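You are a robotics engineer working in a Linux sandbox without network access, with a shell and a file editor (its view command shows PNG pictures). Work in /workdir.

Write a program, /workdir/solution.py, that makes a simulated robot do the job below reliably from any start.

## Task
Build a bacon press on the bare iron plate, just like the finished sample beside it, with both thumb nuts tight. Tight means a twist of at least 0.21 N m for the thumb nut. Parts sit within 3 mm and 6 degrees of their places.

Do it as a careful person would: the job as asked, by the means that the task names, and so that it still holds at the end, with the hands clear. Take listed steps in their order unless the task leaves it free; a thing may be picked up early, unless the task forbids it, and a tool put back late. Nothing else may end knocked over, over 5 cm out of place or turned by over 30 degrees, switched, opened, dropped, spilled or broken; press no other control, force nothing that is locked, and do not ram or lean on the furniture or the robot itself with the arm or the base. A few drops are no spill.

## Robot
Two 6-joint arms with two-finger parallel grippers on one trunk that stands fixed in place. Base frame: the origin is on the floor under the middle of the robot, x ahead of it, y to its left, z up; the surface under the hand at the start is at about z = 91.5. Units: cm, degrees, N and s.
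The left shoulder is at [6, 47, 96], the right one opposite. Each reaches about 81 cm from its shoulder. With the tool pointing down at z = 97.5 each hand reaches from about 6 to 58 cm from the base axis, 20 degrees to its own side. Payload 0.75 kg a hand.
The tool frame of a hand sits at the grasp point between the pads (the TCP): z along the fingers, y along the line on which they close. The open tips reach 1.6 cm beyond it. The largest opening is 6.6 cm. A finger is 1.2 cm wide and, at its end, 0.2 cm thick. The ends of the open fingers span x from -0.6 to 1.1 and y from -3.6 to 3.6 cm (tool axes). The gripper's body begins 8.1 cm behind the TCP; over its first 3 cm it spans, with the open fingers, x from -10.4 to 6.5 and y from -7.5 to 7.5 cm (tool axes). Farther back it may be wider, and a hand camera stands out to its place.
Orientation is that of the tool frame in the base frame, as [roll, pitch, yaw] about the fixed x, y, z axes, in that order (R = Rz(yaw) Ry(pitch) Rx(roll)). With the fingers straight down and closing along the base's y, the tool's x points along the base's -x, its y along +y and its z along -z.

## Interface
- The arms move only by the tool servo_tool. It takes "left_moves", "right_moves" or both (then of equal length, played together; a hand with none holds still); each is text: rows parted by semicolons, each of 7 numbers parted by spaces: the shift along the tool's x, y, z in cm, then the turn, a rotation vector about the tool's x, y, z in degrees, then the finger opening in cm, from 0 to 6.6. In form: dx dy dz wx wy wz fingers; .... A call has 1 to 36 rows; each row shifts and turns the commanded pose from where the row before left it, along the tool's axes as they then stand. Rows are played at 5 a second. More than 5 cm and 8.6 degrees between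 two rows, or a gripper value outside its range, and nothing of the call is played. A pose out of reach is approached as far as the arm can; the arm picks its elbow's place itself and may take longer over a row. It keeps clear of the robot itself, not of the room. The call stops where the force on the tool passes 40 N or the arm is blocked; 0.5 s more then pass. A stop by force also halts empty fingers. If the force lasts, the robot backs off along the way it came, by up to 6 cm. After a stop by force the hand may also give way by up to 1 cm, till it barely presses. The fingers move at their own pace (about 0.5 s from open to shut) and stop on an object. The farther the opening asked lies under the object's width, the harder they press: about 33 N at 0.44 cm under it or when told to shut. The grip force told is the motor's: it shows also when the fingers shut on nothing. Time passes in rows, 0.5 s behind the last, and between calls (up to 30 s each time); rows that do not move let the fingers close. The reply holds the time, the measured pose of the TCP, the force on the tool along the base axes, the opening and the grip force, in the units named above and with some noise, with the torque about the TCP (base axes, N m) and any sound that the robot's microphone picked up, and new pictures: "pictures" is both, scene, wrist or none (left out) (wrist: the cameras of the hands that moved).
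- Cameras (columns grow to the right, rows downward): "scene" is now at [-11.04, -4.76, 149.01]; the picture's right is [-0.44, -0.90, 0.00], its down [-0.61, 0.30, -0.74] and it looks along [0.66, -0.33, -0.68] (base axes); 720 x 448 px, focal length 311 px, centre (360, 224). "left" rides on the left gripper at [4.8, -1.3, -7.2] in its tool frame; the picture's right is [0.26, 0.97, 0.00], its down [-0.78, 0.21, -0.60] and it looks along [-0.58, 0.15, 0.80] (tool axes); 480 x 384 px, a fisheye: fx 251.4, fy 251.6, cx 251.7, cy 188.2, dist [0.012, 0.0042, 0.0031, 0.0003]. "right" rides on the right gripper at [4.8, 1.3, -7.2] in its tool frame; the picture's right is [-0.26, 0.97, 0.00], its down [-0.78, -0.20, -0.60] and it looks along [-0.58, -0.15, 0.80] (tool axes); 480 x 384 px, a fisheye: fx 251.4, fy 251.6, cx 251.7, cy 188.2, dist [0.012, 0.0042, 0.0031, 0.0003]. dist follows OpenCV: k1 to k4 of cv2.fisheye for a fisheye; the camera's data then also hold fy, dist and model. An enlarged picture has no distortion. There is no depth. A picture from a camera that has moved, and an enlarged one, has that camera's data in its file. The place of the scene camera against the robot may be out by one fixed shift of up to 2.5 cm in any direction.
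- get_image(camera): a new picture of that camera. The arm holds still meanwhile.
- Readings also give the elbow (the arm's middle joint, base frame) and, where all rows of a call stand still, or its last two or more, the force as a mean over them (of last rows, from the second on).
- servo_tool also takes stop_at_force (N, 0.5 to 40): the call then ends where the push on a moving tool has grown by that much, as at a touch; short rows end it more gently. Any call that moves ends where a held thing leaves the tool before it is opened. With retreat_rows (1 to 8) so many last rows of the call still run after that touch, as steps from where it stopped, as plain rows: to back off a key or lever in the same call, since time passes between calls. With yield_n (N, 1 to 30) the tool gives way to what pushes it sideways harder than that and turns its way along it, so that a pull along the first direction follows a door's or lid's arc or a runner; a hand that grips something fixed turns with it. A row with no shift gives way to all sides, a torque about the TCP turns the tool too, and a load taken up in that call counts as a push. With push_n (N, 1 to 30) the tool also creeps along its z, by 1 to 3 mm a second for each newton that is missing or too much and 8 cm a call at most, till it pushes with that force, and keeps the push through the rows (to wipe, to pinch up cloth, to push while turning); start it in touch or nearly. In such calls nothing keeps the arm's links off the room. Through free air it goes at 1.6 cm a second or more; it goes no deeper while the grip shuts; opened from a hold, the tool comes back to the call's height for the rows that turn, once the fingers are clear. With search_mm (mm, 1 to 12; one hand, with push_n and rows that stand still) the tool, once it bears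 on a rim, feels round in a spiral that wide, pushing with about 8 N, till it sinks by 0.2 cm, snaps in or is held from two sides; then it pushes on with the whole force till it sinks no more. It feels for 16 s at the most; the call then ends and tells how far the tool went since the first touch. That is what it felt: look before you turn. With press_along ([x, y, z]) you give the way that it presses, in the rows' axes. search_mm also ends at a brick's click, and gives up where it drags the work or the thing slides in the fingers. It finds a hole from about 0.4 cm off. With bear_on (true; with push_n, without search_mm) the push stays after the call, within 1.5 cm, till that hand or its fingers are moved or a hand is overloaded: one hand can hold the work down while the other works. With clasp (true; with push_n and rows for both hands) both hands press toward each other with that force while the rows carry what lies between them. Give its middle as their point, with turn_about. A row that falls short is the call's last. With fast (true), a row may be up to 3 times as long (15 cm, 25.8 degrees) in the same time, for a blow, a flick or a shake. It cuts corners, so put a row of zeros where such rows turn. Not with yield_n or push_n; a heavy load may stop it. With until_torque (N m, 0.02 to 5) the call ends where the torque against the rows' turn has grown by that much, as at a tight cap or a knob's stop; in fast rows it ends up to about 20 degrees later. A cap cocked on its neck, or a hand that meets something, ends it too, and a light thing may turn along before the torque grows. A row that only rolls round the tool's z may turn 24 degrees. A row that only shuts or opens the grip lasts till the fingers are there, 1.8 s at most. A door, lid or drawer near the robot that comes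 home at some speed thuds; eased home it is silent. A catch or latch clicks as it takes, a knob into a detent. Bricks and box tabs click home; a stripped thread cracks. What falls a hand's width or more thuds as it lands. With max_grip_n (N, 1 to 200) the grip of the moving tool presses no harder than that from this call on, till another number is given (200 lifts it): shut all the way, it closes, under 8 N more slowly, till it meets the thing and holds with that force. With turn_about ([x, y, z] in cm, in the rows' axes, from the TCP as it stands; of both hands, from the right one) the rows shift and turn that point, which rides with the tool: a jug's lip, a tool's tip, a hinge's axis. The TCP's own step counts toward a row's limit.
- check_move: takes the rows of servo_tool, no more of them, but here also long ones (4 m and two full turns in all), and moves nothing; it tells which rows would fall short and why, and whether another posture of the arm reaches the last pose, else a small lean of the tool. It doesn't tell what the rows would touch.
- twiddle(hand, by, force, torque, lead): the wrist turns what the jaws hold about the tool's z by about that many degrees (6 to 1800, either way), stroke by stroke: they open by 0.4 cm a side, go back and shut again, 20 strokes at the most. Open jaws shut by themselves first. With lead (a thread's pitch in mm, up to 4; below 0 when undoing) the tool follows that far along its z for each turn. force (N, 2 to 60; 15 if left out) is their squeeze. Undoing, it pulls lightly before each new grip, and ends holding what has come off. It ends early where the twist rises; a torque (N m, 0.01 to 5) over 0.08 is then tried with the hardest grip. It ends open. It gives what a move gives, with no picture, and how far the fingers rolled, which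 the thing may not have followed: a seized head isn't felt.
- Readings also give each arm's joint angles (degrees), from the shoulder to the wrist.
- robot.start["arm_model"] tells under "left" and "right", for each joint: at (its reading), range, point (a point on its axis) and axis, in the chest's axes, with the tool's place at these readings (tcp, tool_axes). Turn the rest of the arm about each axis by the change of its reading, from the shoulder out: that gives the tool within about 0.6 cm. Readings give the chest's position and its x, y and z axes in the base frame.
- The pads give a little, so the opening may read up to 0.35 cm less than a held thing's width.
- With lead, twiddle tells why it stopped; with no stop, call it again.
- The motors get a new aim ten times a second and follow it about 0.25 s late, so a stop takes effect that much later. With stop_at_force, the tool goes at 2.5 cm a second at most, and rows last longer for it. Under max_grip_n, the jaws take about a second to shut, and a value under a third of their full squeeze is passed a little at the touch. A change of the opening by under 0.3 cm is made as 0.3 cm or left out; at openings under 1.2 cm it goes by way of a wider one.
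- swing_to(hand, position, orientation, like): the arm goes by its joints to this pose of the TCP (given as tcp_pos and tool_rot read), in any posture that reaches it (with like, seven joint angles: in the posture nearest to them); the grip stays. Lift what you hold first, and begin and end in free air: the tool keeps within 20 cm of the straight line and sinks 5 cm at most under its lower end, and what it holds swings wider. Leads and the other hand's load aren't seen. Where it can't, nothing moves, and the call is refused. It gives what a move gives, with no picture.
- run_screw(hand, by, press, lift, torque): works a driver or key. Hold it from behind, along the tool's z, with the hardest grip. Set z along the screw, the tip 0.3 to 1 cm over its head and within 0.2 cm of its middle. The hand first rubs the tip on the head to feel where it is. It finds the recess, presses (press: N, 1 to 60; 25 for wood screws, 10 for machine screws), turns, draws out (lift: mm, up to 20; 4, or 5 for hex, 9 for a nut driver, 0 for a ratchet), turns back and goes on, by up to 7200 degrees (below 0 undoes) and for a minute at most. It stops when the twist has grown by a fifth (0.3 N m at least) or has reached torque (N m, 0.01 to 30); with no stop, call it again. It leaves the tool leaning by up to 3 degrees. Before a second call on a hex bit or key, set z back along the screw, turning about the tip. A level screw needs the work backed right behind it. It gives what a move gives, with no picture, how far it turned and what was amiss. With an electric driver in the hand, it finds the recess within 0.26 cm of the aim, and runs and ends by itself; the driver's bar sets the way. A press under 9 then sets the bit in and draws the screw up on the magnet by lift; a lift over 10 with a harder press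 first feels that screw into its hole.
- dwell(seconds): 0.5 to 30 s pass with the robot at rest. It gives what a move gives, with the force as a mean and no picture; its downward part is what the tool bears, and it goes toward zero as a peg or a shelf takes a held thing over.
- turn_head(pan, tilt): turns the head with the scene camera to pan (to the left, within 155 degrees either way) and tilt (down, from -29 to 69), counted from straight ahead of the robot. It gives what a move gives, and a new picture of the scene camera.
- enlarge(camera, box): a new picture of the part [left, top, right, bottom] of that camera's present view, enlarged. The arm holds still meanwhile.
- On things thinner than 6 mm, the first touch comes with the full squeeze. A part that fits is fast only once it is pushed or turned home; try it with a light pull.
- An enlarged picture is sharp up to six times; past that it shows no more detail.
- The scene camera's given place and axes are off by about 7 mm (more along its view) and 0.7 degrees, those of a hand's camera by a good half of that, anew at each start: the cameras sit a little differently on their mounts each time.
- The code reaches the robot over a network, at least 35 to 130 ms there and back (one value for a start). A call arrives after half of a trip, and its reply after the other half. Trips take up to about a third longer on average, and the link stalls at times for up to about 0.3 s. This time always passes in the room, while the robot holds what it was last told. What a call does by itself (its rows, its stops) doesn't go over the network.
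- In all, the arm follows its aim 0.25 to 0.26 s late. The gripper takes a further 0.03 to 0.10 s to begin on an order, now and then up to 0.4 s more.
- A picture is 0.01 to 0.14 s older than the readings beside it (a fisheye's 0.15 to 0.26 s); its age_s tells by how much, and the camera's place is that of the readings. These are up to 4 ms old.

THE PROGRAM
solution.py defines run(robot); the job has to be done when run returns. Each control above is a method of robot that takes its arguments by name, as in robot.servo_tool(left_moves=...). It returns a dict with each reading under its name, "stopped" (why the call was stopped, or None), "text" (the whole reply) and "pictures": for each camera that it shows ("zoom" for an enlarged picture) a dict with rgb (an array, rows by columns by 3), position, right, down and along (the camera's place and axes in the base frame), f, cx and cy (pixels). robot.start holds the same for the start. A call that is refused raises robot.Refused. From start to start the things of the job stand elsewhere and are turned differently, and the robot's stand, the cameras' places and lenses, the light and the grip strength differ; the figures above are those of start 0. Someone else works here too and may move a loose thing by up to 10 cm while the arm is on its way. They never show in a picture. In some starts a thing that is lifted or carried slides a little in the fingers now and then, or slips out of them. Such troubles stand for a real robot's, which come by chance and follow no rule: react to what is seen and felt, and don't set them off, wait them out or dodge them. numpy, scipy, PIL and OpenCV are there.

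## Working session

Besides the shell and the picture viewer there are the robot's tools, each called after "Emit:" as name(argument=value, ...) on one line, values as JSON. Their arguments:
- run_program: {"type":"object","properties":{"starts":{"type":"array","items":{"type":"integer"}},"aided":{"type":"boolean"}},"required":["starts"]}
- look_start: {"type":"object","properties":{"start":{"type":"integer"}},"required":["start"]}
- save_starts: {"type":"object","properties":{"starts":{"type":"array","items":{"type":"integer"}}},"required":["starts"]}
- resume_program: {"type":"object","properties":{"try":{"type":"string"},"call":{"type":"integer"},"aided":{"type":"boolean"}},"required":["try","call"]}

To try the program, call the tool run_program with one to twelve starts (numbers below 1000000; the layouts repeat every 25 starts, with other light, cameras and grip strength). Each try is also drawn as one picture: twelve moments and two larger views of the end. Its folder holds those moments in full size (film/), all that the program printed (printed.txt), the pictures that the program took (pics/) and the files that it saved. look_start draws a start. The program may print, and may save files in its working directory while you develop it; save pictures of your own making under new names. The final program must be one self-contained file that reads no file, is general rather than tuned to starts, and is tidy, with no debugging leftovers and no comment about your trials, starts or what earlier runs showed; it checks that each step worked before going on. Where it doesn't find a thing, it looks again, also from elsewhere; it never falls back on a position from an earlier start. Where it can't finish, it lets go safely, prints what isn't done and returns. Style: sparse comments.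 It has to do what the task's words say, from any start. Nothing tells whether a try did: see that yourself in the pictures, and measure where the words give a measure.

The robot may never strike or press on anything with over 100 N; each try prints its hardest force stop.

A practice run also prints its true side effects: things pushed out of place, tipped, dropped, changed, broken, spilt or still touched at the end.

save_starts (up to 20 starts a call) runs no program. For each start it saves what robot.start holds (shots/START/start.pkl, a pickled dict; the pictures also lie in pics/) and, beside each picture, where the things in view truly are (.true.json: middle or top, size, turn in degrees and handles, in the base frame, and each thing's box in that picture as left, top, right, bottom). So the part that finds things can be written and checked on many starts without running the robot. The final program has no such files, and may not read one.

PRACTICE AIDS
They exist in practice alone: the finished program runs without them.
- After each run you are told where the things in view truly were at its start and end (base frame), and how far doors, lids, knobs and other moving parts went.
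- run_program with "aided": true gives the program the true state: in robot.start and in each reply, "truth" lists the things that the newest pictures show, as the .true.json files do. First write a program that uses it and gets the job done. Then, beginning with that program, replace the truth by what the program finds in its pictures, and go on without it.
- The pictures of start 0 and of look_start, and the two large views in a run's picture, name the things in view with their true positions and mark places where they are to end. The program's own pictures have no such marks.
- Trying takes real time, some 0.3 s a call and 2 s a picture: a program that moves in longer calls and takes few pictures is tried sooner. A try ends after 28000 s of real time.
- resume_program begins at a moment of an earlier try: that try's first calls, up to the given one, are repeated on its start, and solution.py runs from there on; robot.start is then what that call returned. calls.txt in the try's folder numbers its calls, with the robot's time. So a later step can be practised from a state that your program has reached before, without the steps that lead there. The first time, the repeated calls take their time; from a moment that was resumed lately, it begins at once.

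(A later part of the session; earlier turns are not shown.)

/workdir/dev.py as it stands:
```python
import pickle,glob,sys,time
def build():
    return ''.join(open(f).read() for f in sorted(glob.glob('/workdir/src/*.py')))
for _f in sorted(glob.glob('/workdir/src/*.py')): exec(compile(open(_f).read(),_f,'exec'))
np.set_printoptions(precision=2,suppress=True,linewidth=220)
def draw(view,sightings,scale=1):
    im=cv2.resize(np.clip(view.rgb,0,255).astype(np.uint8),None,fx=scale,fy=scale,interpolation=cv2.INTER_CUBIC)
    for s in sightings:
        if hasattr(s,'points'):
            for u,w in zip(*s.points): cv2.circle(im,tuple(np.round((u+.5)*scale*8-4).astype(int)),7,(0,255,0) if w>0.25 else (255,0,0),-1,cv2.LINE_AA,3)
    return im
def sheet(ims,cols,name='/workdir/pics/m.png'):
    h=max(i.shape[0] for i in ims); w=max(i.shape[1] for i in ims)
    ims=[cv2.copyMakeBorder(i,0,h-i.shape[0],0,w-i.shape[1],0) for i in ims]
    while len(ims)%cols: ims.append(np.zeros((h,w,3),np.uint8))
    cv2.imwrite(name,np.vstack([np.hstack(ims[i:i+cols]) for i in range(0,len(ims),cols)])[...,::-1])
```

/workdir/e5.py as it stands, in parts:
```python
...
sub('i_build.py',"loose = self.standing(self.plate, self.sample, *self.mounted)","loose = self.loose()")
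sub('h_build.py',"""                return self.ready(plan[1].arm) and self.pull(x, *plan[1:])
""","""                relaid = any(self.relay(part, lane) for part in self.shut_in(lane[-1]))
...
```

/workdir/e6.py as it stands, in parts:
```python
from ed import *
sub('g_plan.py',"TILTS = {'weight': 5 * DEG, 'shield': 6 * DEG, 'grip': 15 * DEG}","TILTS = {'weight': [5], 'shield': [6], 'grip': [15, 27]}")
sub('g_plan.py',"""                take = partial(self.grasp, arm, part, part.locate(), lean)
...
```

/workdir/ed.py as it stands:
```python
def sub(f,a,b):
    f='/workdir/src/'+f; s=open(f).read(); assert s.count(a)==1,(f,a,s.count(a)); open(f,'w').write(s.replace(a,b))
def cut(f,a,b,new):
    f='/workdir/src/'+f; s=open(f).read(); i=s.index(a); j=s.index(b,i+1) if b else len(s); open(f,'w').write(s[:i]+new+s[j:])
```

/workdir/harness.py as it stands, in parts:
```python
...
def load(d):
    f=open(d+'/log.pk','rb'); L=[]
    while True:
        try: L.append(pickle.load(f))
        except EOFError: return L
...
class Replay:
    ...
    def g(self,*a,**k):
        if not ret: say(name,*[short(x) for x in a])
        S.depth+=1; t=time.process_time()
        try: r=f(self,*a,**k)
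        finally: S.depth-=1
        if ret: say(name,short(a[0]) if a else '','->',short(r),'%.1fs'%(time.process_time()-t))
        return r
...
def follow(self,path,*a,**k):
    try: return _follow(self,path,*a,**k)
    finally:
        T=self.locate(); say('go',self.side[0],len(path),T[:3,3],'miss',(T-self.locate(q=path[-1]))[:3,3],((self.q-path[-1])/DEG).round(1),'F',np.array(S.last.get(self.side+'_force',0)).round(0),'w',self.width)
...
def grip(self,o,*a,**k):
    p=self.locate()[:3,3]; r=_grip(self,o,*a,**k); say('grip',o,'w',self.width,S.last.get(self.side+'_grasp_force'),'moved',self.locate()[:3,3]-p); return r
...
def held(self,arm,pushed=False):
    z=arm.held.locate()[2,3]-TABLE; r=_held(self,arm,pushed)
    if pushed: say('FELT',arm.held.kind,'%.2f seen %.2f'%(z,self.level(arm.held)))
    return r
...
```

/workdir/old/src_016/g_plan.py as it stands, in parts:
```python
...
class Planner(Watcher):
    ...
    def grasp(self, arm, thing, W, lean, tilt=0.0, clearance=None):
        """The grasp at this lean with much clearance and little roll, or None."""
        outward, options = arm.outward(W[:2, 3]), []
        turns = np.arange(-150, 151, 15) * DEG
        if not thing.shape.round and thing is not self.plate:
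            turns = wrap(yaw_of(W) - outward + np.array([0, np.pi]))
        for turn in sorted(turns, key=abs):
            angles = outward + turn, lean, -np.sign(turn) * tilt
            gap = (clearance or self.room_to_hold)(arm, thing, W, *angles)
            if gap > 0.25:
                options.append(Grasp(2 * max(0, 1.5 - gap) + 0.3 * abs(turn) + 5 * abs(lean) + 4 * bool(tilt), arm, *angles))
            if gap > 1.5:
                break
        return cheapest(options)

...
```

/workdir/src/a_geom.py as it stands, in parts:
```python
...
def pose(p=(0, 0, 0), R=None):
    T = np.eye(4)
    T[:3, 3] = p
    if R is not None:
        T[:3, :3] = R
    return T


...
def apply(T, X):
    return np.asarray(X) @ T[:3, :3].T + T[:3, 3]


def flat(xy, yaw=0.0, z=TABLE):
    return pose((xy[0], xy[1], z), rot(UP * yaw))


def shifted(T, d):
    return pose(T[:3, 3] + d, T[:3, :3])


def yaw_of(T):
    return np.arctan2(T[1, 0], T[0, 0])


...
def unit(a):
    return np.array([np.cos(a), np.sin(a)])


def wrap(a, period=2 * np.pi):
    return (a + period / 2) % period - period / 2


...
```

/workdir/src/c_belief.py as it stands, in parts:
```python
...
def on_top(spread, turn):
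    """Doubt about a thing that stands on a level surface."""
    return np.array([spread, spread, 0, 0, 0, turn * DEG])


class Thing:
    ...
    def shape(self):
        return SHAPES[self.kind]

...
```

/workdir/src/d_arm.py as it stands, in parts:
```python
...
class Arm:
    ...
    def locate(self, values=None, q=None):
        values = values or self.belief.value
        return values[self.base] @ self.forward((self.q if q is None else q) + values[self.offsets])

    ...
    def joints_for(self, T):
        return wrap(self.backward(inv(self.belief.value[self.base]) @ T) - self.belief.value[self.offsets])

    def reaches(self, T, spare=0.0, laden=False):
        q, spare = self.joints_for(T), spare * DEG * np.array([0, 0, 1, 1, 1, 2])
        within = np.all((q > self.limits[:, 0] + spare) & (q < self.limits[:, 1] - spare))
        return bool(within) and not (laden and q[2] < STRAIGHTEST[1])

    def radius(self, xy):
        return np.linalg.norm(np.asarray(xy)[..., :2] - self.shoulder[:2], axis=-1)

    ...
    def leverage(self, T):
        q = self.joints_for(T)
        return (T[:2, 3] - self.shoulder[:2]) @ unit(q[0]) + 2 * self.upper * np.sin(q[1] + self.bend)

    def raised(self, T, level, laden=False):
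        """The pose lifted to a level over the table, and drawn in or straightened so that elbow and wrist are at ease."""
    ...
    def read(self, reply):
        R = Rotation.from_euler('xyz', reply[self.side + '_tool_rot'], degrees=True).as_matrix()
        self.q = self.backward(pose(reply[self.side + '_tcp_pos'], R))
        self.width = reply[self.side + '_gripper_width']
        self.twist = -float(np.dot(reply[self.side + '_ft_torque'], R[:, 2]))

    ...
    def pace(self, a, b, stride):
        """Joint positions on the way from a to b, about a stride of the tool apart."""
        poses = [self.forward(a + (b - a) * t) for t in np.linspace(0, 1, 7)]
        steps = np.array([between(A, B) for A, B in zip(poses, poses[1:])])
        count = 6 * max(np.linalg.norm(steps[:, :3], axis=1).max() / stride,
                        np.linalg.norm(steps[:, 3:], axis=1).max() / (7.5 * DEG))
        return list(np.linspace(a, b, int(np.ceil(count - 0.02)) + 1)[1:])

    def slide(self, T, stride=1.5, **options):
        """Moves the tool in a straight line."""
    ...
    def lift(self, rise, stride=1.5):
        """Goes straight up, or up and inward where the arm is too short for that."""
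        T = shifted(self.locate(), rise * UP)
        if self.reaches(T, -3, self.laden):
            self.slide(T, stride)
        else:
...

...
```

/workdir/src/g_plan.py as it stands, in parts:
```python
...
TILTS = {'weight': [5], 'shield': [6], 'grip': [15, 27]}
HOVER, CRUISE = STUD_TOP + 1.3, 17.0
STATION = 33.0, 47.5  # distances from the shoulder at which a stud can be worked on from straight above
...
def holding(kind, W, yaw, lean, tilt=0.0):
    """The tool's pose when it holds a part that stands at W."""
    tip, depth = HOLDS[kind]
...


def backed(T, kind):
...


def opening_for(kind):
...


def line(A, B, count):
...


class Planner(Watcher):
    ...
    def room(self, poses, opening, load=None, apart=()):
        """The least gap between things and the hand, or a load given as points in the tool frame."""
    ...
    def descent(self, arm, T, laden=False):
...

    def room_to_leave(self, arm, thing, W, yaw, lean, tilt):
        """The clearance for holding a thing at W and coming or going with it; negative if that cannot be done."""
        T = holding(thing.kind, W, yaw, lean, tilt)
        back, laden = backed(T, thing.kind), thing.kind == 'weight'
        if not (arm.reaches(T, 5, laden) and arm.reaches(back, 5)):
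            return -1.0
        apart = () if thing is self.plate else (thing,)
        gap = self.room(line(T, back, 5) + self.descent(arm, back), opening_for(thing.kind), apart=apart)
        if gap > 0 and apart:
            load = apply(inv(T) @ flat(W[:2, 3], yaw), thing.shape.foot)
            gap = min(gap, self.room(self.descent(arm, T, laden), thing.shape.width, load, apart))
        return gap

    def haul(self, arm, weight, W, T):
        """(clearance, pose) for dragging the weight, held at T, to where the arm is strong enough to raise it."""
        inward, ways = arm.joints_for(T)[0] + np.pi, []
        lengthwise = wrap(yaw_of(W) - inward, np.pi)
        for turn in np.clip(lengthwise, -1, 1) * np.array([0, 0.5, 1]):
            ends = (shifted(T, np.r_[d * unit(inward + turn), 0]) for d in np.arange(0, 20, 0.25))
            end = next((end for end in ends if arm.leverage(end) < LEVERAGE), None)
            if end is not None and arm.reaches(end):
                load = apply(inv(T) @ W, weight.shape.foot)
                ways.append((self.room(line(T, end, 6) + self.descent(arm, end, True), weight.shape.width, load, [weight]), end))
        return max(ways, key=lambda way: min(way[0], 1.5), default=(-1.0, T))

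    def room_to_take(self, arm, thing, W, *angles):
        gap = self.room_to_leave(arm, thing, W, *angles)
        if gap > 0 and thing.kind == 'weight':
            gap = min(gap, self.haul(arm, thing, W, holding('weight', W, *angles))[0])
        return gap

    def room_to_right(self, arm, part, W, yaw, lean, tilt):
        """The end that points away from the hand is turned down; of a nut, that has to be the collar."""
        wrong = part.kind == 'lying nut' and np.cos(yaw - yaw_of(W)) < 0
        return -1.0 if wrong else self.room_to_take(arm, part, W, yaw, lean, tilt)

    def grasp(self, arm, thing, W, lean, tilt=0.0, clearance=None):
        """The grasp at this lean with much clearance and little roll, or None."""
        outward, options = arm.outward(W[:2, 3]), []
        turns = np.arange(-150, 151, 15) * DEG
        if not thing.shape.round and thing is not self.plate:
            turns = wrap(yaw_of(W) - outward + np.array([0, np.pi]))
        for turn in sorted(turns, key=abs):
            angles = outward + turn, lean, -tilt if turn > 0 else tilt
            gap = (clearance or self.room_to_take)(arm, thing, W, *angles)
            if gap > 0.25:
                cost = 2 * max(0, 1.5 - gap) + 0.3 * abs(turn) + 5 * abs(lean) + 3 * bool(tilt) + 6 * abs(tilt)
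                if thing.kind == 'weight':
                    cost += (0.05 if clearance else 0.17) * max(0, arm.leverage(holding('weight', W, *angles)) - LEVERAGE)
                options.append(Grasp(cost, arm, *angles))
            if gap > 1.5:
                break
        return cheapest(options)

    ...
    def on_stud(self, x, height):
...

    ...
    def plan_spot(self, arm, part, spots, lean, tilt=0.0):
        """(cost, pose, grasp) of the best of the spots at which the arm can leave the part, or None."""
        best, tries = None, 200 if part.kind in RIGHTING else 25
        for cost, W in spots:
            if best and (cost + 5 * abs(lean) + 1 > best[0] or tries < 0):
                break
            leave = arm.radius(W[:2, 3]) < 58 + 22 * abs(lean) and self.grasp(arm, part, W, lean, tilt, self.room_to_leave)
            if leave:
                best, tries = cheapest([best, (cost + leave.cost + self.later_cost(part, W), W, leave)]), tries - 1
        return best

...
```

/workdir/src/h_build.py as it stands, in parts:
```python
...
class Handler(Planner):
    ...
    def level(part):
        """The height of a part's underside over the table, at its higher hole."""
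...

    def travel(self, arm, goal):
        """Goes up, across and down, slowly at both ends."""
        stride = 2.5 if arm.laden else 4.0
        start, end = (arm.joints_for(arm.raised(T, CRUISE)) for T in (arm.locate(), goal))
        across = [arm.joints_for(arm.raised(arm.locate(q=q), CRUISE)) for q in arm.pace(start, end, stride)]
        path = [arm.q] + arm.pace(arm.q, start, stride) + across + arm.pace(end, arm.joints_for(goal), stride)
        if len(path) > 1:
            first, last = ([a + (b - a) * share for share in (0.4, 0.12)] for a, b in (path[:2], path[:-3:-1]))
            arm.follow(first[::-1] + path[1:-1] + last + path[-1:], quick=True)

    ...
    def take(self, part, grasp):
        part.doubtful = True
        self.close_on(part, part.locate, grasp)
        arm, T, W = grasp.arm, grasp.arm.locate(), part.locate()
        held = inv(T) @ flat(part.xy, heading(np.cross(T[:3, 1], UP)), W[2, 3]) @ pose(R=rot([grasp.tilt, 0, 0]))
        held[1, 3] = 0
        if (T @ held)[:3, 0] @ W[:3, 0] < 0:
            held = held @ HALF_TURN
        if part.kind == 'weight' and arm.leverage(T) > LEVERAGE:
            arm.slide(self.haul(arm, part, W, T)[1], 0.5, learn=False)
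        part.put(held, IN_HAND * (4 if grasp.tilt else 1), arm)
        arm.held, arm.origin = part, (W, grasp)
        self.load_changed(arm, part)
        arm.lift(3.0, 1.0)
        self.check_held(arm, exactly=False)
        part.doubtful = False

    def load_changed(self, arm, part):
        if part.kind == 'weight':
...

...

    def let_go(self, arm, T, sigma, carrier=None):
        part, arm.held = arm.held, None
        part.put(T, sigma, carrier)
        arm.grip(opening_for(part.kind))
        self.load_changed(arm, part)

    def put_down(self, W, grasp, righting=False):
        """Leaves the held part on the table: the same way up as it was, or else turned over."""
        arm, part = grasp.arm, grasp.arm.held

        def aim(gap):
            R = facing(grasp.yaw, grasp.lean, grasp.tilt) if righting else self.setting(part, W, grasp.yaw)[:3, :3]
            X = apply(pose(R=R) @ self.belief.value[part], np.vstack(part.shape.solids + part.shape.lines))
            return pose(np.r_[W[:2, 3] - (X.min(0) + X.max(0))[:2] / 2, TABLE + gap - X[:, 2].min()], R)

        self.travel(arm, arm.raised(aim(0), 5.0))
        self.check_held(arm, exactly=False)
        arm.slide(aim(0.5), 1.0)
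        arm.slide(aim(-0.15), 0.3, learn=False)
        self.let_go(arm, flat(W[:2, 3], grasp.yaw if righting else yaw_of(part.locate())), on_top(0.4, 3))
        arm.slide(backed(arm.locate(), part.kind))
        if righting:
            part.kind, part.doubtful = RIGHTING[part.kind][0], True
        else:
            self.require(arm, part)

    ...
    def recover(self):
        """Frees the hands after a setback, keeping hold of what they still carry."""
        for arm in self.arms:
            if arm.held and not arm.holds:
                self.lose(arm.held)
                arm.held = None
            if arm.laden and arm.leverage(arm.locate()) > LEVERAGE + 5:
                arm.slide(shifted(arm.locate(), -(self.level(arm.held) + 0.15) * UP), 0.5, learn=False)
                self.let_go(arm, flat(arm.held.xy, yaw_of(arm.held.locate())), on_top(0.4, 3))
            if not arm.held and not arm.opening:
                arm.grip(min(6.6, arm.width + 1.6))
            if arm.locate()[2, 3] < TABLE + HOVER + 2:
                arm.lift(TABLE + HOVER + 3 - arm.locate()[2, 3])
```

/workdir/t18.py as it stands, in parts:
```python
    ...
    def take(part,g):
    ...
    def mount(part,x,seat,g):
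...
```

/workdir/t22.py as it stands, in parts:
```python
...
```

```bash
cd /workdir; cat > t25.py <<'E'
# drops: where the hand was, and where the part went
from harness import *
for d in sys.argv[1:]:
    L=load(d); last={}
    for i,(n,name,k,r) in enumerate(L):
        if r.get('stopped') and 'left the tool' in r['stopped']:
            s='right' if 'right_moves' in k else 'left'; p0=np.array([x[3][s+'_tcp_pos'] for x in L[:i] if s+'_tcp_pos' in x[3]][-1]); p=np.array(r[s+'_tcp_pos'])
            before=[x[3]['truth'] for x in L[:i] if x[3].get('truth')][-1]
            t=min(before,key=lambda t:np.linalg.norm(np.array(t['centre'])-p0)); 
            others=[np.array(u['centre']) for u in before if u['name']==t['name'] and u is not t]
            tr=[]; c=None
            for x in L[i:i+14]:
                cs=[u for u in x[3].get('truth',[]) if u['name']==t['name'] and all(np.linalg.norm(np.array(u['centre'])-o)>0.3 for o in others)]
                if cs and (c is None or np.linalg.norm(np.array(cs[0]['centre'])-c)>0.5): c=np.array(cs[0]['centre']); tr.append('%.1fs %s/%d'%(x[3].get('clock',r['clock'])-r['clock'],(c-[0,0,TABLE]).round(0).astype(int),cs[0]['tilt']))
            print(d[5:],n,s[0],t['name'].split()[-1],r['stopped'][11:17],'/',len(k[s+'_moves'].split(';')),(p0-[0,0,TABLE]).round(0).astype(int),'->',(p-[0,0,TABLE]).round(0).astype(int),'::',*tr[:3],r.get('heard',''))
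E
python t25.py runs/028_start* runs/02[01]_start* runs/01[6-9]_start* 2>&1 | cut -c1-170
```

```text
028_start49 409 r grip row 4  / 4 [ 58 -25   2] -> [ 58 -25   5] :: 0.0s [ 57 -25   1]/0 
028_start53 138 l weight row 8  / 36 [45 10  5] -> [42 12 18] :: 0.0s [44 10  1]/0 
028_start53 538 r grip row 1  / 23 [ 42 -49   5] -> [ 42 -49   5] :: 0.0s [ 42 -48   1]/0 
028_start53 706 r nut row 7  / 13 [ 52 -32   5] -> [ 50 -29  17] :: 0.0s [ 51 -64   1]/91 1.0s [ 39 -74   1]/90 4.5s [ 38  16 -90]/62 
028_start55 29 r ferrule row 7  / 15 [ 43 -33   5] -> [ 44 -36  17] :: 0.0s [ 37 -32   1]/90 
028_start58 72 r nut row 10 / 26 [ 47 -24   5] -> [ 49 -31  17] :: 0.0s [ 15 -31 -79]/157 1.8s [-57 -14 -90]/90 6.1s [-122   39  -90]/90 thud, thud
028_start58 180 r weight row 32 / 36 [ 45 -10   5] -> [ 45 -32  20] :: 0.0s [ 44 -30   2]/0 thud
020_start37 542 r grip row 5  / 21 [ 45 -50   4] -> [ 45 -50  16] :: 0.0s [ 45 -48   1]/0 
020_start41 395 l ferrule row 5  / 5 [41 15  2] -> [41 15  4] :: 0.0s [41 16  1]/0 
020_start41 476 r grip row 4  / 4 [ 45 -52   2] -> [ 45 -52   5] :: 0.0s [ 44 -52   1]/0 
020_start43 135 l weight row 5  / 5 [51 17  2] -> [52 17  6] :: 0.0s [51 17  1]/0 
021_start43 307 l shield row 5  / 5 [41 15  2] -> [41 15  5] :: 0.0s [41 15  0]/0 
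021_start43 591 r grip row 3  / 5 [ 62 -22   3] -> [ 62 -22   5] :: 0.0s [ 64 -23   1]/0 
021_start48 99 r spacer row 7  / 22 [ 54 -18   6] -> [ 52 -22  17] :: 0.0s [ 58 -36   1]/95 
021_start48 711 r nut row 6  / 16 [38 -4  5] -> [35 -8 15] :: 0.0s [33 -4  1]/180 
016_start16 485 r grip row 8  / 16 [ 44 -51   5] -> [ 45 -43  16] :: 0.0s [ 43 -41   1]/90 thud
016_start17 173 r weight row 3  / 24 [38 -5  4] -> [36 -7 10] :: 0.0s [38 -4  1]/0 
016_start21 559 r nut row 2  / 2 [ 47 -29  12] -> [ 47 -29  12] :: 0.0s [ 49 -28  10]/0 
016_start3 37 r ferrule row 5  / 5 [ 34 -18   2] -> [ 34 -19   5] :: 0.0s [ 34 -19   1]/0 
016_start3 74 r spacer row 3  / 19 [ 37 -14   6] -> [ 38 -14  16] :: 0.0s [ 37 -16   1]/90 
016_start7 511 r nut row 1  / 2 [ 37 -28  13] -> [ 37 -28  13] :: 0.0s [ 36 -28  10]/0 
016_start7 620 r nut row 3  / 22 [ 42 -20  13] -> [ 42 -20  13] :: 0.0s [ 42 -19  11]/0 
016_start9 590 r nut row 7  / 22 [ 47 -36  13] -> [ 47 -37  13] :: 0.0s [ 47 -36  10]/0 
019_start32 35 r spacer row 6  / 28 [ 31 -11   5] -> [ 31 -11  16] :: 0.0s [40 -7  1]/89 thud
019_start32 78 r nut row 10 / 30 [39 -4  6] -> [ 39 -12  17] :: 0.0s [45 -7  1]/39 0.8s [45 -8  1]/0 thud
```

```bash
cd /workdir; n=$(grep -n "row 32" runs/028_start58/dev.txt | head -1 | cut -d: -f1); sed -n "$((n-9)),$((n+3))p" runs/028_start58/dev.txt | cut -c1-170; python - <<'E'
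from harness import *
L=load('runs/028_start58')
for n,name,k,r in L[178:183]:
    if name=='servo_tool': print(n,r['clock'],len(k.get('right_moves','').split(';')),r['right_tcp_pos'],r['right_gripper_width'])
E
ls runs/028_start58/o0*.jpg | tail -12 | head -4
```

```text
 172 337.1  go r 2 [46.2  -8.49 94.31] miss [ 0.14 -0.1  -0.08] [-0.   0.   0.1 -0.5 -0.2  0.1] F [3. 1. 4.] w 6.56
 173 337.1  see weight OK 0.73 0.73 sd [0.09 0.07 0.12] d [-0.01  0.01  0.01] [-0.  -0.1  0. ] true [45.6 -8.2 92.1] err [ 0.43 -0.01  0.  ] yaw 0.1 tilt 0/0.0
 174 338.8  go r 3 [46.13 -8.27 93.51] miss [ 0.11 -0.09 -0.02] [ 0.   0.1 -0.2 -0.5  0.1  0.2] F [6. 4. 8.] w 6.56
 175 339.8  go r 1 [45.98 -8.23 93.49] miss [-0.05 -0.05 -0.04] [-0.1  0.   0.   0.1  0.2 -0.3] F [ 0. -1.  4.] w 6.59
 176 341.4  grip 0.0 w 5.18 32.9 moved [0.01 0.01 0.01]
 177 343.2  go r 5 [ 44.86 -10.26  93.49] miss [-0.07  0.22 -0.01] [ 0.1  0.   0.1  0.3 -0.3 -0.2] F [16. 15.  2.] w 5.18
 178 344.9  go r 4 [ 45.26 -10.42  96.18] miss [ 0.4  -0.16 -0.31] [-0.2  0.5 -0.3 -0.6 -0.2  0.1] F [ -0.   1. -15.] w 5.18
 179 344.9  see weight OK 0.84 0.61 sd [0.16 0.15 0.35] d [ 0.01 -0.03  0.07] [ 0.2 -0.1 -0.1] true [ 45.  -10.3  94.9] err [ 0.45 -0.12 -0.02] yaw 0.2 tilt 1/0.3
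 179 344.9 put_down T[ 44.  -56.   91.5] (1.36,right,-0.39,0.26,0.00) False
 180 352.6  STOPPED stopped in row 32 (right hand): the held thing left the tool; the commanded pose is now the measured one
 180 352.6  SOUND heard thud
 180 352.6  go r 33 [ 45.54 -31.83 111.65] miss [ 1.54 24.14 15.15] [ 29.9   6.1 -37.4   9.5  34.5 -37.8] F [-3. -2. -4.] w 0.0
 180 352.6 PRINT Setback: the right arm stopped (stopped in row 32 (right hand): the held thing left the tool; the commanded pose is now the measured one).
178 344.9 5 [45.0, -10.49, 96.04] 5.18
180 352.6 36 [45.23, -31.76, 111.46] 0.0
181 353.6 1 [45.23, -31.75, 111.47] 1.6
182 356.6 12 [29.76, -46.82, 118.58] 1.6
runs/028_start58/o0298.jpg
runs/028_start58/o0301.jpg
runs/028_start58/o0304.jpg
runs/028_start58/o0307.jpg
```

```bash
cd /workdir; cat > e7.py <<'E'
from ed import *
cut('g_plan.py','    def room_to_leave(','    def room_to_right(','''    def haul(self, arm, weight, W, T):
        """(clearance, pose) for sliding the weight between T and a place where the arm is strong enough to bear it."""
        inward, ways = arm.joints_for(T)[0] + np.pi, []
        lengthwise = wrap(yaw_of(W) - inward, np.pi)
        for turn in np.clip(lengthwise, -1, 1) * np.array([0, 0.5, 1]):
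            ends = (shifted(T, np.r_[d * unit(inward + turn), 0]) for d in np.arange(0, 20, 0.25))
            end = next((end for end in ends if arm.leverage(end) < LEVERAGE), None)
            if end is not None and arm.reaches(end):
                load = apply(inv(T) @ W, weight.shape.foot)
                ways.append((self.room(line(T, end, 6) + self.descent(arm, end, True), weight.shape.width, load, [weight]), end))
        return max(ways, key=lambda way: min(way[0], 1.5), default=(-1.0, T))

    def room_to_hold(self, arm, thing, W, yaw, lean, tilt):
        """The clearance for holding a thing at W and coming or going with it; negative if that cannot be done."""
        T = holding(thing.kind, W, yaw, lean, tilt)
        back = backed(T, thing.kind)
        if not (arm.reaches(T, 5, thing.kind == 'weight') and arm.reaches(back, 5)):
            return -1.0
        apart = () if thing is self.plate else (thing,)
        gap = self.room(line(T, back, 5) + self.descent(arm, back), opening_for(thing.kind), apart=apart)
        if gap < 0 or not apart:
            return gap
        if thing.kind == 'weight':
            return min(gap, self.haul(arm, thing, W, T)[0])
        load = apply(inv(T) @ flat(W[:2, 3], yaw), thing.shape.foot)
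        return min(gap, self.room(self.descent(arm, T), thing.shape.width, load, apart))

''')
sub('g_plan.py','self.room_to_take(arm, part, W, yaw, lean, tilt)','self.room_to_hold(arm, part, W, yaw, lean, tilt)')
sub('g_plan.py','(clearance or self.room_to_take)','(clearance or self.room_to_hold)')
sub('g_plan.py','(0.05 if clearance else 0.17) * max','0.15 * max')
sub('g_plan.py','self.grasp(arm, part, W, lean, tilt, self.room_to_leave)','self.grasp(arm, part, W, lean, tilt)')
sub('g_plan.py','''    def haul(self''','''    def low_way(self, arm, goal):
        """Joint positions that carry the held part to the goal just clear of things, so that it cannot fall far."""
        load = apply(self.belief.value[arm.held], np.vstack([arm.held.shape.foot, arm.held.shape.blocks[0].solid]))
        poses = [arm.locate(q=q) for q in [arm.q] + arm.pace(arm.q, arm.joints_for(goal), 2.0)]
        lows = [shifted(T, (TABLE + CARRY - apply(T, load)[:, 2].min()) * UP) for T in poses]
        levels = np.array([next((level for level in np.arange(T[2, 3] - TABLE, CRUISE)
                                 if self.room([arm.raised(T, level)], arm.width, load) > 1.7), CRUISE) for T in lows])
        apart = np.abs(np.subtract.outer(*[np.arange(len(poses))] * 2))
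        ends = [T[2, 3] - TABLE - 3.5 * apart[i] for i, T in ((0, poses[0]), (-1, goal))]
        levels = np.max([*ends, *(levels[:, None] - 3.5 * np.maximum(apart - 1, 0))], axis=0)
        return [arm.joints_for(arm.raised(T, level)) for T, level in zip(lows, levels)]

    def high_way(self, arm, goal, stride):
        start, end = (arm.joints_for(arm.raised(T, CRUISE)) for T in (arm.locate(), goal))
        return [start] + [arm.joints_for(arm.raised(arm.locate(q=q), CRUISE)) for q in arm.pace(start, end, stride)]

    def haul(self''')
sub('g_plan.py','HOVER, CRUISE = STUD_TOP + 1.3, 17.0','CARRY, HOVER, CRUISE = 2.4, STUD_TOP + 1.3, 17.0')
cut('h_build.py','        stride = 2.5 if arm.laden else 4.0','        if len(path) > 1:','''        stride = 2.5 if arm.held else 4.0
        low = arm.held and not arm.laden and all(thing.known for thing in self.things)
        way = self.low_way(arm, goal) if low else self.high_way(arm, goal, stride)
        path = [arm.q] + arm.pace(arm.q, way[0], stride) + way[1:] + arm.pace(way[-1], arm.joints_for(goal), stride)
''')
sub('h_build.py','arm.lift(3.0, 1.0)','arm.lift(3.0 if arm.laden else CARRY, 1.0)')
cut('h_build.py','    def let_go(','    def put_down(','''    def let_go(self, arm, T, sigma, carrier=None, shove=np.zeros(3)):
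        part, arm.held = arm.held, None
        part.put(T, sigma, carrier)
        if shove.any():
            arm.slide(shifted(arm.locate(), shove), 0.5, learn=False)
        arm.grip(opening_for(part.kind))
        self.load_changed(arm, part)

''')
sub('h_build.py','''        arm, part = grasp.arm, grasp.arm.held

        def aim(gap):''','''        arm, part = grasp.arm, grasp.arm.held
        T = holding(part.kind, W, grasp.yaw, grasp.lean)
        shove = (T - self.haul(arm, part, W, T)[1])[:3, 3] if arm.laden else np.zeros(3)

        def aim(gap):''')
sub('h_build.py','pose(np.r_[W[:2, 3] - (X.min(0) + X.max(0))[:2] / 2, TABLE + gap - X[:, 2].min()], R)','pose(np.r_[W[:2, 3] - (X.min(0) + X.max(0))[:2] / 2, TABLE + gap - X[:, 2].min()] - shove, R)')
sub('h_build.py','on_top(0.4, 3))\n        arm.slide(backed','on_top(0.4, 3), shove=shove)\n        arm.slide(backed')
sub('h_build.py','''                arm.slide(shifted(arm.locate(), -(self.level(arm.held) + 0.15) * UP), 0.5, learn=False)
''','''                sink = np.eye(6)[1] * self.level(arm.held) / arm.radius(arm.held.xy)
                arm.follow(arm.pace(arm.q, arm.q + sink, 0.5) or [arm.q], learn=False)
''')
E
python e7.py; grep -n "room_to_leave\|room_to_take" src/*.py t18.py; cat mc.sh; cat t18.py
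```

```text
export OMP_NUM_THREADS=1 OPENBLAS_NUM_THREADS=1
(timeout 570 python3 t18.py $1 $3 > mc0.txt &  timeout 570 python3 t18.py $2 $3 > mc1.txt; wait); cat mc0.txt mc1.txt | python3 -c "
import sys
for l in sys.stdin:
    w=l.split(); i=min([i for i,x in enumerate(w) if 'we' in x] or [4]); print(*w[:5],*w[i:][:7], l[l.index('SETBACK'):].strip() if 'SETBACK' in l else '')"
# Monte Carlo of the planner: estimate bias and things moved by someone else
from t3 import *
import harness, random
N=int(os.environ.get('N',9))
def we(B,g,W):
    T=holding('weight',W,*g[2:]); return '(e%d,d%.0f)'%(g.arm.joints_for(T)[2]/DEG,np.linalg.norm((T-B.haul(g.arm,B.things[2],W,T)[1])[:3,3]))
def simulate(k,seed,verbose=False):
    rng=np.random.default_rng(seed*100+k); B=world(k); acts=[]; t0=time.time(); S.out=open('/dev/null','w')
    bias=rng.normal(0,0.9,2)*bool(seed); B.overview.edge+=1.6+bias[0]
    for t in B.things:
        if t.known: t.put(shifted(t.locate(),np.r_[bias,0]),on_top(1,1))
    B.sought=[B.sample]
    for a in B.arms: a.calibrated=True
    moves=[1] if seed else []
    def take(part,g):
        if moves and rng.random()<(0.5 if part.name=='weight' else 0.15):
            moves.pop()
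            for _ in range(200):
                W=flat(part.xy+rng.uniform(5,10)*unit(rng.uniform(0,7)),yaw_of(part.locate())); X=apply(W,part.shape.foot)
                if min(o.distance(X).min() for o in B.standing(part))>1.5 and B.overview.on_table(X-[2,0,0]).all() and X[:,0].max()<66:
                    part.put(W,on_top(1,1)); acts.append('MOVED:%s>%d,%d'%(part.kind[:2],*part.xy)); raise Setback('moved')
        g.arm.held=part; part.carrier=None; g.arm.origin=(part.locate(),g); acts.append('%s:%s%d%s'%(g.arm.side[0],part.kind[:2],round(g.lean/DEG),'t'*bool(g.tilt)))
        if part.kind=='weight': acts[-1]+=we(B,g,part.locate())
    def put_down(W,g,righting=False):
        arm=g.arm; part=arm.held; part.put(flat(W[:2,3],g.yaw),on_top(1,1)); arm.held=None; acts[-1]+='>%d,%d'%tuple(W[:2,3])
        if part.kind=='weight': acts[-1]+=we(B,g,W)
    def mount(part,x,seat,g):
        if part.kind=='weight': acts[-1]+='(m%d)'%(g.arm.joints_for(holding('weight',B.on_stud(0,HOVER),*g[2:]))[2]/DEG)
        B.right.held=None; part.put(pose((x,0,seat)),IN_HAND,B.plate); B.mounted.append(part); B.tight+=[part]*(part.kind=='nut'); acts[-1]+='!'
    def pull(x,g,shift):
        arm,lean=g.arm,g.lean; P=B.sweep(x,shift)[-1-(rng.random()<.5)]; B.plate.put(P,on_top(1,1)); acts.append('%s:PULL%d>%d,%d'%(arm.side[0],round(lean/DEG),*B.plate.xy))
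    B.take,B.put_down,B.mount,B.pull=take,put_down,mount,pull
    while len(B.mounted)<N and len(acts)<N*2+14:
        try: B.advance()
        except Setback as e:
            if str(e)!='moved': acts.append('SETBACK %s'%e); break
    print('OK  ' if len(B.mounted)==N else 'FAIL',k,seed,len(acts),'%.0fs'%(time.time()-t0),' '.join(acts),flush=True)
    return B
if __name__=='__main__':
    for seed in map(int,sys.argv[1].split(',')):
        for k in map(int,sys.argv[2:] or range(25)): simulate(k,seed)
```

```bash
cd /workdir; python - <<'E'
s=open('t18.py').read()
s=s.replace("B.tight+=[part]*(part.kind=='nut')","B.fixed+=[part]*(part.kind=='nut')")
s=s.replace("    def put_down(W,g,righting=False):\n","""    def low(part,g,goal):
        if part.kind=='weight' or not os.environ.get('LOW'): return
        arm=g.arm; W,take=arm.origin; T=holding(part.kind,W,*take[2:]); q=arm.q; arm.q=arm.joints_for(shifted(T,CARRY*UP)); part.put(inv(T)@W,IN_HAND,arm); w=arm.width; arm.width=part.shape.width
        t=time.process_time(); way=B.low_way(arm,goal); t=time.process_time()-t; path=[arm.q]+way+[arm.joints_for(goal)]
        fine=[arm.locate(q=a+(b-a)*s) for a,b in zip(path,path[1:]) for s in (0.25,0.5,0.75,1)]
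        load=apply(B.belief.value[part],part.shape.foot); Q=np.array(way)
        out=np.maximum(arm.limits[:,0]-Q,Q-arm.limits[:,1]).max(0)/DEG
        z=np.array([apply(P,load)[:,2].min()-TABLE for P in fine])
        print('LOW',k,part.kind,len(way),'room %.1f'%B.room(fine[4:-4] or fine,arm.width,load),'over %.0f j%d'%(out.max(),out.argmax()),'z min %.1f mean %.1f'%(z.min(),z.mean()),'%.1fs'%t,file=sys.stderr)
        arm.q=q; arm.width=w; part.put(W,on_top(1,1))
    def put_down(W,g,righting=False):
        low(g.arm.held,g,g.arm.raised(holding(g.arm.held.kind,W,*g[2:]),5.0))
""")
s=s.replace("    def mount(part,x,seat,g):\n","    def mount(part,x,seat,g):\n        low(part,g,holding(part.kind,B.on_stud(x,HOVER),*g[2:]))\n")
open('t18.py','w').write(s)
E
export OMP_NUM_THREADS=1 OPENBLAS_NUM_THREADS=1; (LOW=1 timeout 560 python t18.py 1 0 1 2 3 4 5 6 7 8 9 10 11 12 >mc0.txt 2>low0.txt & LOW=1 timeout 560 python t18.py 1 13 14 15 16 17 18 19 20 21 22 23 24 >mc1.txt 2>low1.txt; wait); cat mc0.txt mc1.txt | cut -c1-20 | tr '\n' ';'; grep -h FAIL mc0.txt mc1.txt; cat low0.txt low1.txt | grep -v LOW | head; cat low0.txt low1.txt | sort -k6,6g | head -5;  cat low0.txt low1.txt | sort -k8,8gr | head -5; cat low0.txt low1.txt | awk '{n++;m+=$14;t+=$15; if($15+0>x)x=$15+0; if(!z||$12<z)z=$12}END{print n,m/n,t/n,x,z}'
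```

```text
OK   0 1 14 10s r:sp;OK   1 1 14 11s r:gr;OK   2 1 21 16s r:sp;OK   3 1 19 14s r:fe;OK   4 1 17 16s r:fe;OK   5 1 18 17s MOVE;OK   6 1 16 15s MOVE;OK   7 1 19 16s r:fe;OK   8 1 20 13s MOVE;OK   9 1 18 15s r:fe;OK   10 1 17 11s r:f;OK   11 1 15 7s r:nu;OK   12 1 17 13s r:s;OK   13 1 18 8s MOVE;OK   14 1 16 24s r:s;OK   15 1 16 10s r:s;OK   16 1 20 24s r:g;OK   17 1 21 26s r:f;OK   18 1 17 13s r:f;OK   19 1 18 18s r:f;OK   20 1 14 7s r:sp;OK   21 1 13 5s r:gr;OK   22 1 18 8s r:nu;OK   23 1 23 25s r:f;OK   24 1 17 12s r:s;LOW 9 shield 11 room 1.2 over -10 j4 z min 2.6 mean 11.3 0.1s
LOW 10 grip 28 room 1.5 over -12 j2 z min 2.4 mean 9.9 0.1s
LOW 5 shield 13 room 1.5 over -7 j2 z min 2.4 mean 10.0 0.1s
LOW 16 ferrule 20 room 1.6 over -20 j2 z min 2.4 mean 6.9 0.1s
LOW 0 grip 23 room 1.7 over -21 j2 z min 2.4 mean 10.2 0.2s
LOW 19 grip 27 room 2.8 over -2 j2 z min 1.9 mean 2.4 0.0s
LOW 18 grip 16 room 2.0 over -3 j2 z min 2.3 mean 3.1 0.0s
LOW 14 ferrule 12 room 2.1 over -4 j2 z min 2.4 mean 7.5 0.1s
LOW 2 grip 28 room 1.8 over -4 j2 z min 2.4 mean 2.7 0.0s
LOW 6 ferrule 15 room 1.9 over -4 j4 z min 3.4 mean 8.2 0.1s
317 6.07855 0.0460568 0.2 1.9
```

```bash
cd /workdir; python t22.py runs/028_start{49,50,51,54,55,57,59,60} | cut -c1-210
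```

```text
== runs/028_start49

 T: |33.5N 2=.27 5=.28 5=.18 6=.10 6=.13 6=.28 9=.34 13=.38 16=.42
 T: |32.8N 0=.16 0=.11 2=.25 5=.26 8=.30 11=.33 15=.38 18=.43
 T: |33.0N 17=.28 18=.39 21=.46
 T: |33.6N 18=.40 22=.51 [The press is built and both nuts are tight.]
== runs/028_start50

 T: |24.0N -1=.17 0=.17 0=.06 0=.02 0=.18 1=.26 5=.30 8=.36 11=.33 13=.34 14=.30 14=.25 14=.18 14=.08
 T: |22.5N 2=.24 6=.32 9=.40 12=.37 14=.32 14=.27 14=.24 14=.13 14=.11 14=.06 15=.20 15=.37 15=.32 15=.33
 T: |23.0N 14=.20 14=.32 16=.32 16=.26 16=.23 16=.20 16=.15 16=.06 16=.17 17=.34 17=.30 17=.30 17=.22 18=.15
 T: |23.3N 16=.13 16=.10 16=.04 16=.23 16=.34 16=.32 16=.29 17=.25 17=.05 [The press is built and both nuts are tight.]
== runs/028_start51

 T: |28.7N 0=.15 0=.14 2=.23 5=.27 8=.31 11=.29 14=.34 17=.40 20=.44
 T: |29.1N -1=.09 0=.20 3=.23 7=.25 10=.26 13=.26 16=.34 20=.41
 T: |28.7N 20=.34 22=.41
 T: |28.8N 21=.41 [The press is built and both nuts are tight.]
== runs/028_start54

 T: |21.6N 3=.23 7=.25 11=.28 14=.29 18=.38 22=.42
 T: |21.9N 3=.20 3=.18 4=.15 4=.11 5=.27 8=.25 11=.26 14=.36 18=.38 21=.39 23=.41
 T: |21.8N 22=.28 22=.21 22=.15 22=.10 22=.19 23=.35 24=.40 25=.36 25=.27 25=.21 25=.18
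 T: |22.3N 24=.11 24=.23 24=.33 26=.45 [The press is built and both nuts are tight.]
== runs/028_start55

 T: |33.2N 2=.28 6=.29 9=.35 12=.33 12=.25 12=.19 12=.23 13=.33 16=.41
 T: |33.5N 2=.26 3=.19 3=.11 5=.30 9=.32 12=.33 15=.35 19=.38 22=.44
 T: |33.0N 16=.25 17=.39 20=.44
 T: |32.9N 22=.33 23=.42 [The press is built and both nuts are tight.]
== runs/028_start57

 T: |31.8N 3=.24 7=.26 10=.33 12=.31 13=.30 13=.22 13=.15 13=.26 14=.37 17=.38 20=.47
 T: |31.8N 4=.27 6=.26 8=.22 8=.18 9=.17 9=.32 12=.35 16=.39 19=.40
 T: |32.3N 20=.13 20=.20 20=.38 23=.45
 T: |31.8N 19=.31 20=.44 [The press is built and both nuts are tight.]
== runs/028_start59

 T: |28.7N 3=.20 3=.13 3=.18 6=.19 9=.27 13=.28 16=.34 19=.36 22=.40
 T: |28.8N 2=.24 6=.25 10=.28 14=.35 17=.38 17=.30 17=.23 17=.18 18=.15 18=.32 19=.41
 T: |29.0N 22=.32 24=.40 27=.48
 T: |28.7N 19=.17 19=.16 19=.31 21=.45 [The press is built and both nuts are tight.]
== runs/028_start60

 T: |33.1N 0=.22 0=.14 0=.07 1=.25 3=.26 7=.32 10=.34 13=.40 16=.43
 T: |33.6N 3=.24 7=.28 11=.28 11=.26 11=.22 11=.09 11=.09 12=.30 14=.36 17=.40 20=.41 23=.48
 T: |33.0N 17=.26 18=.41 20=.46
 T: |33.6N 23=.19 23=.05 23=.19 23=.42 [The press is built and both nuts are tight.]
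```

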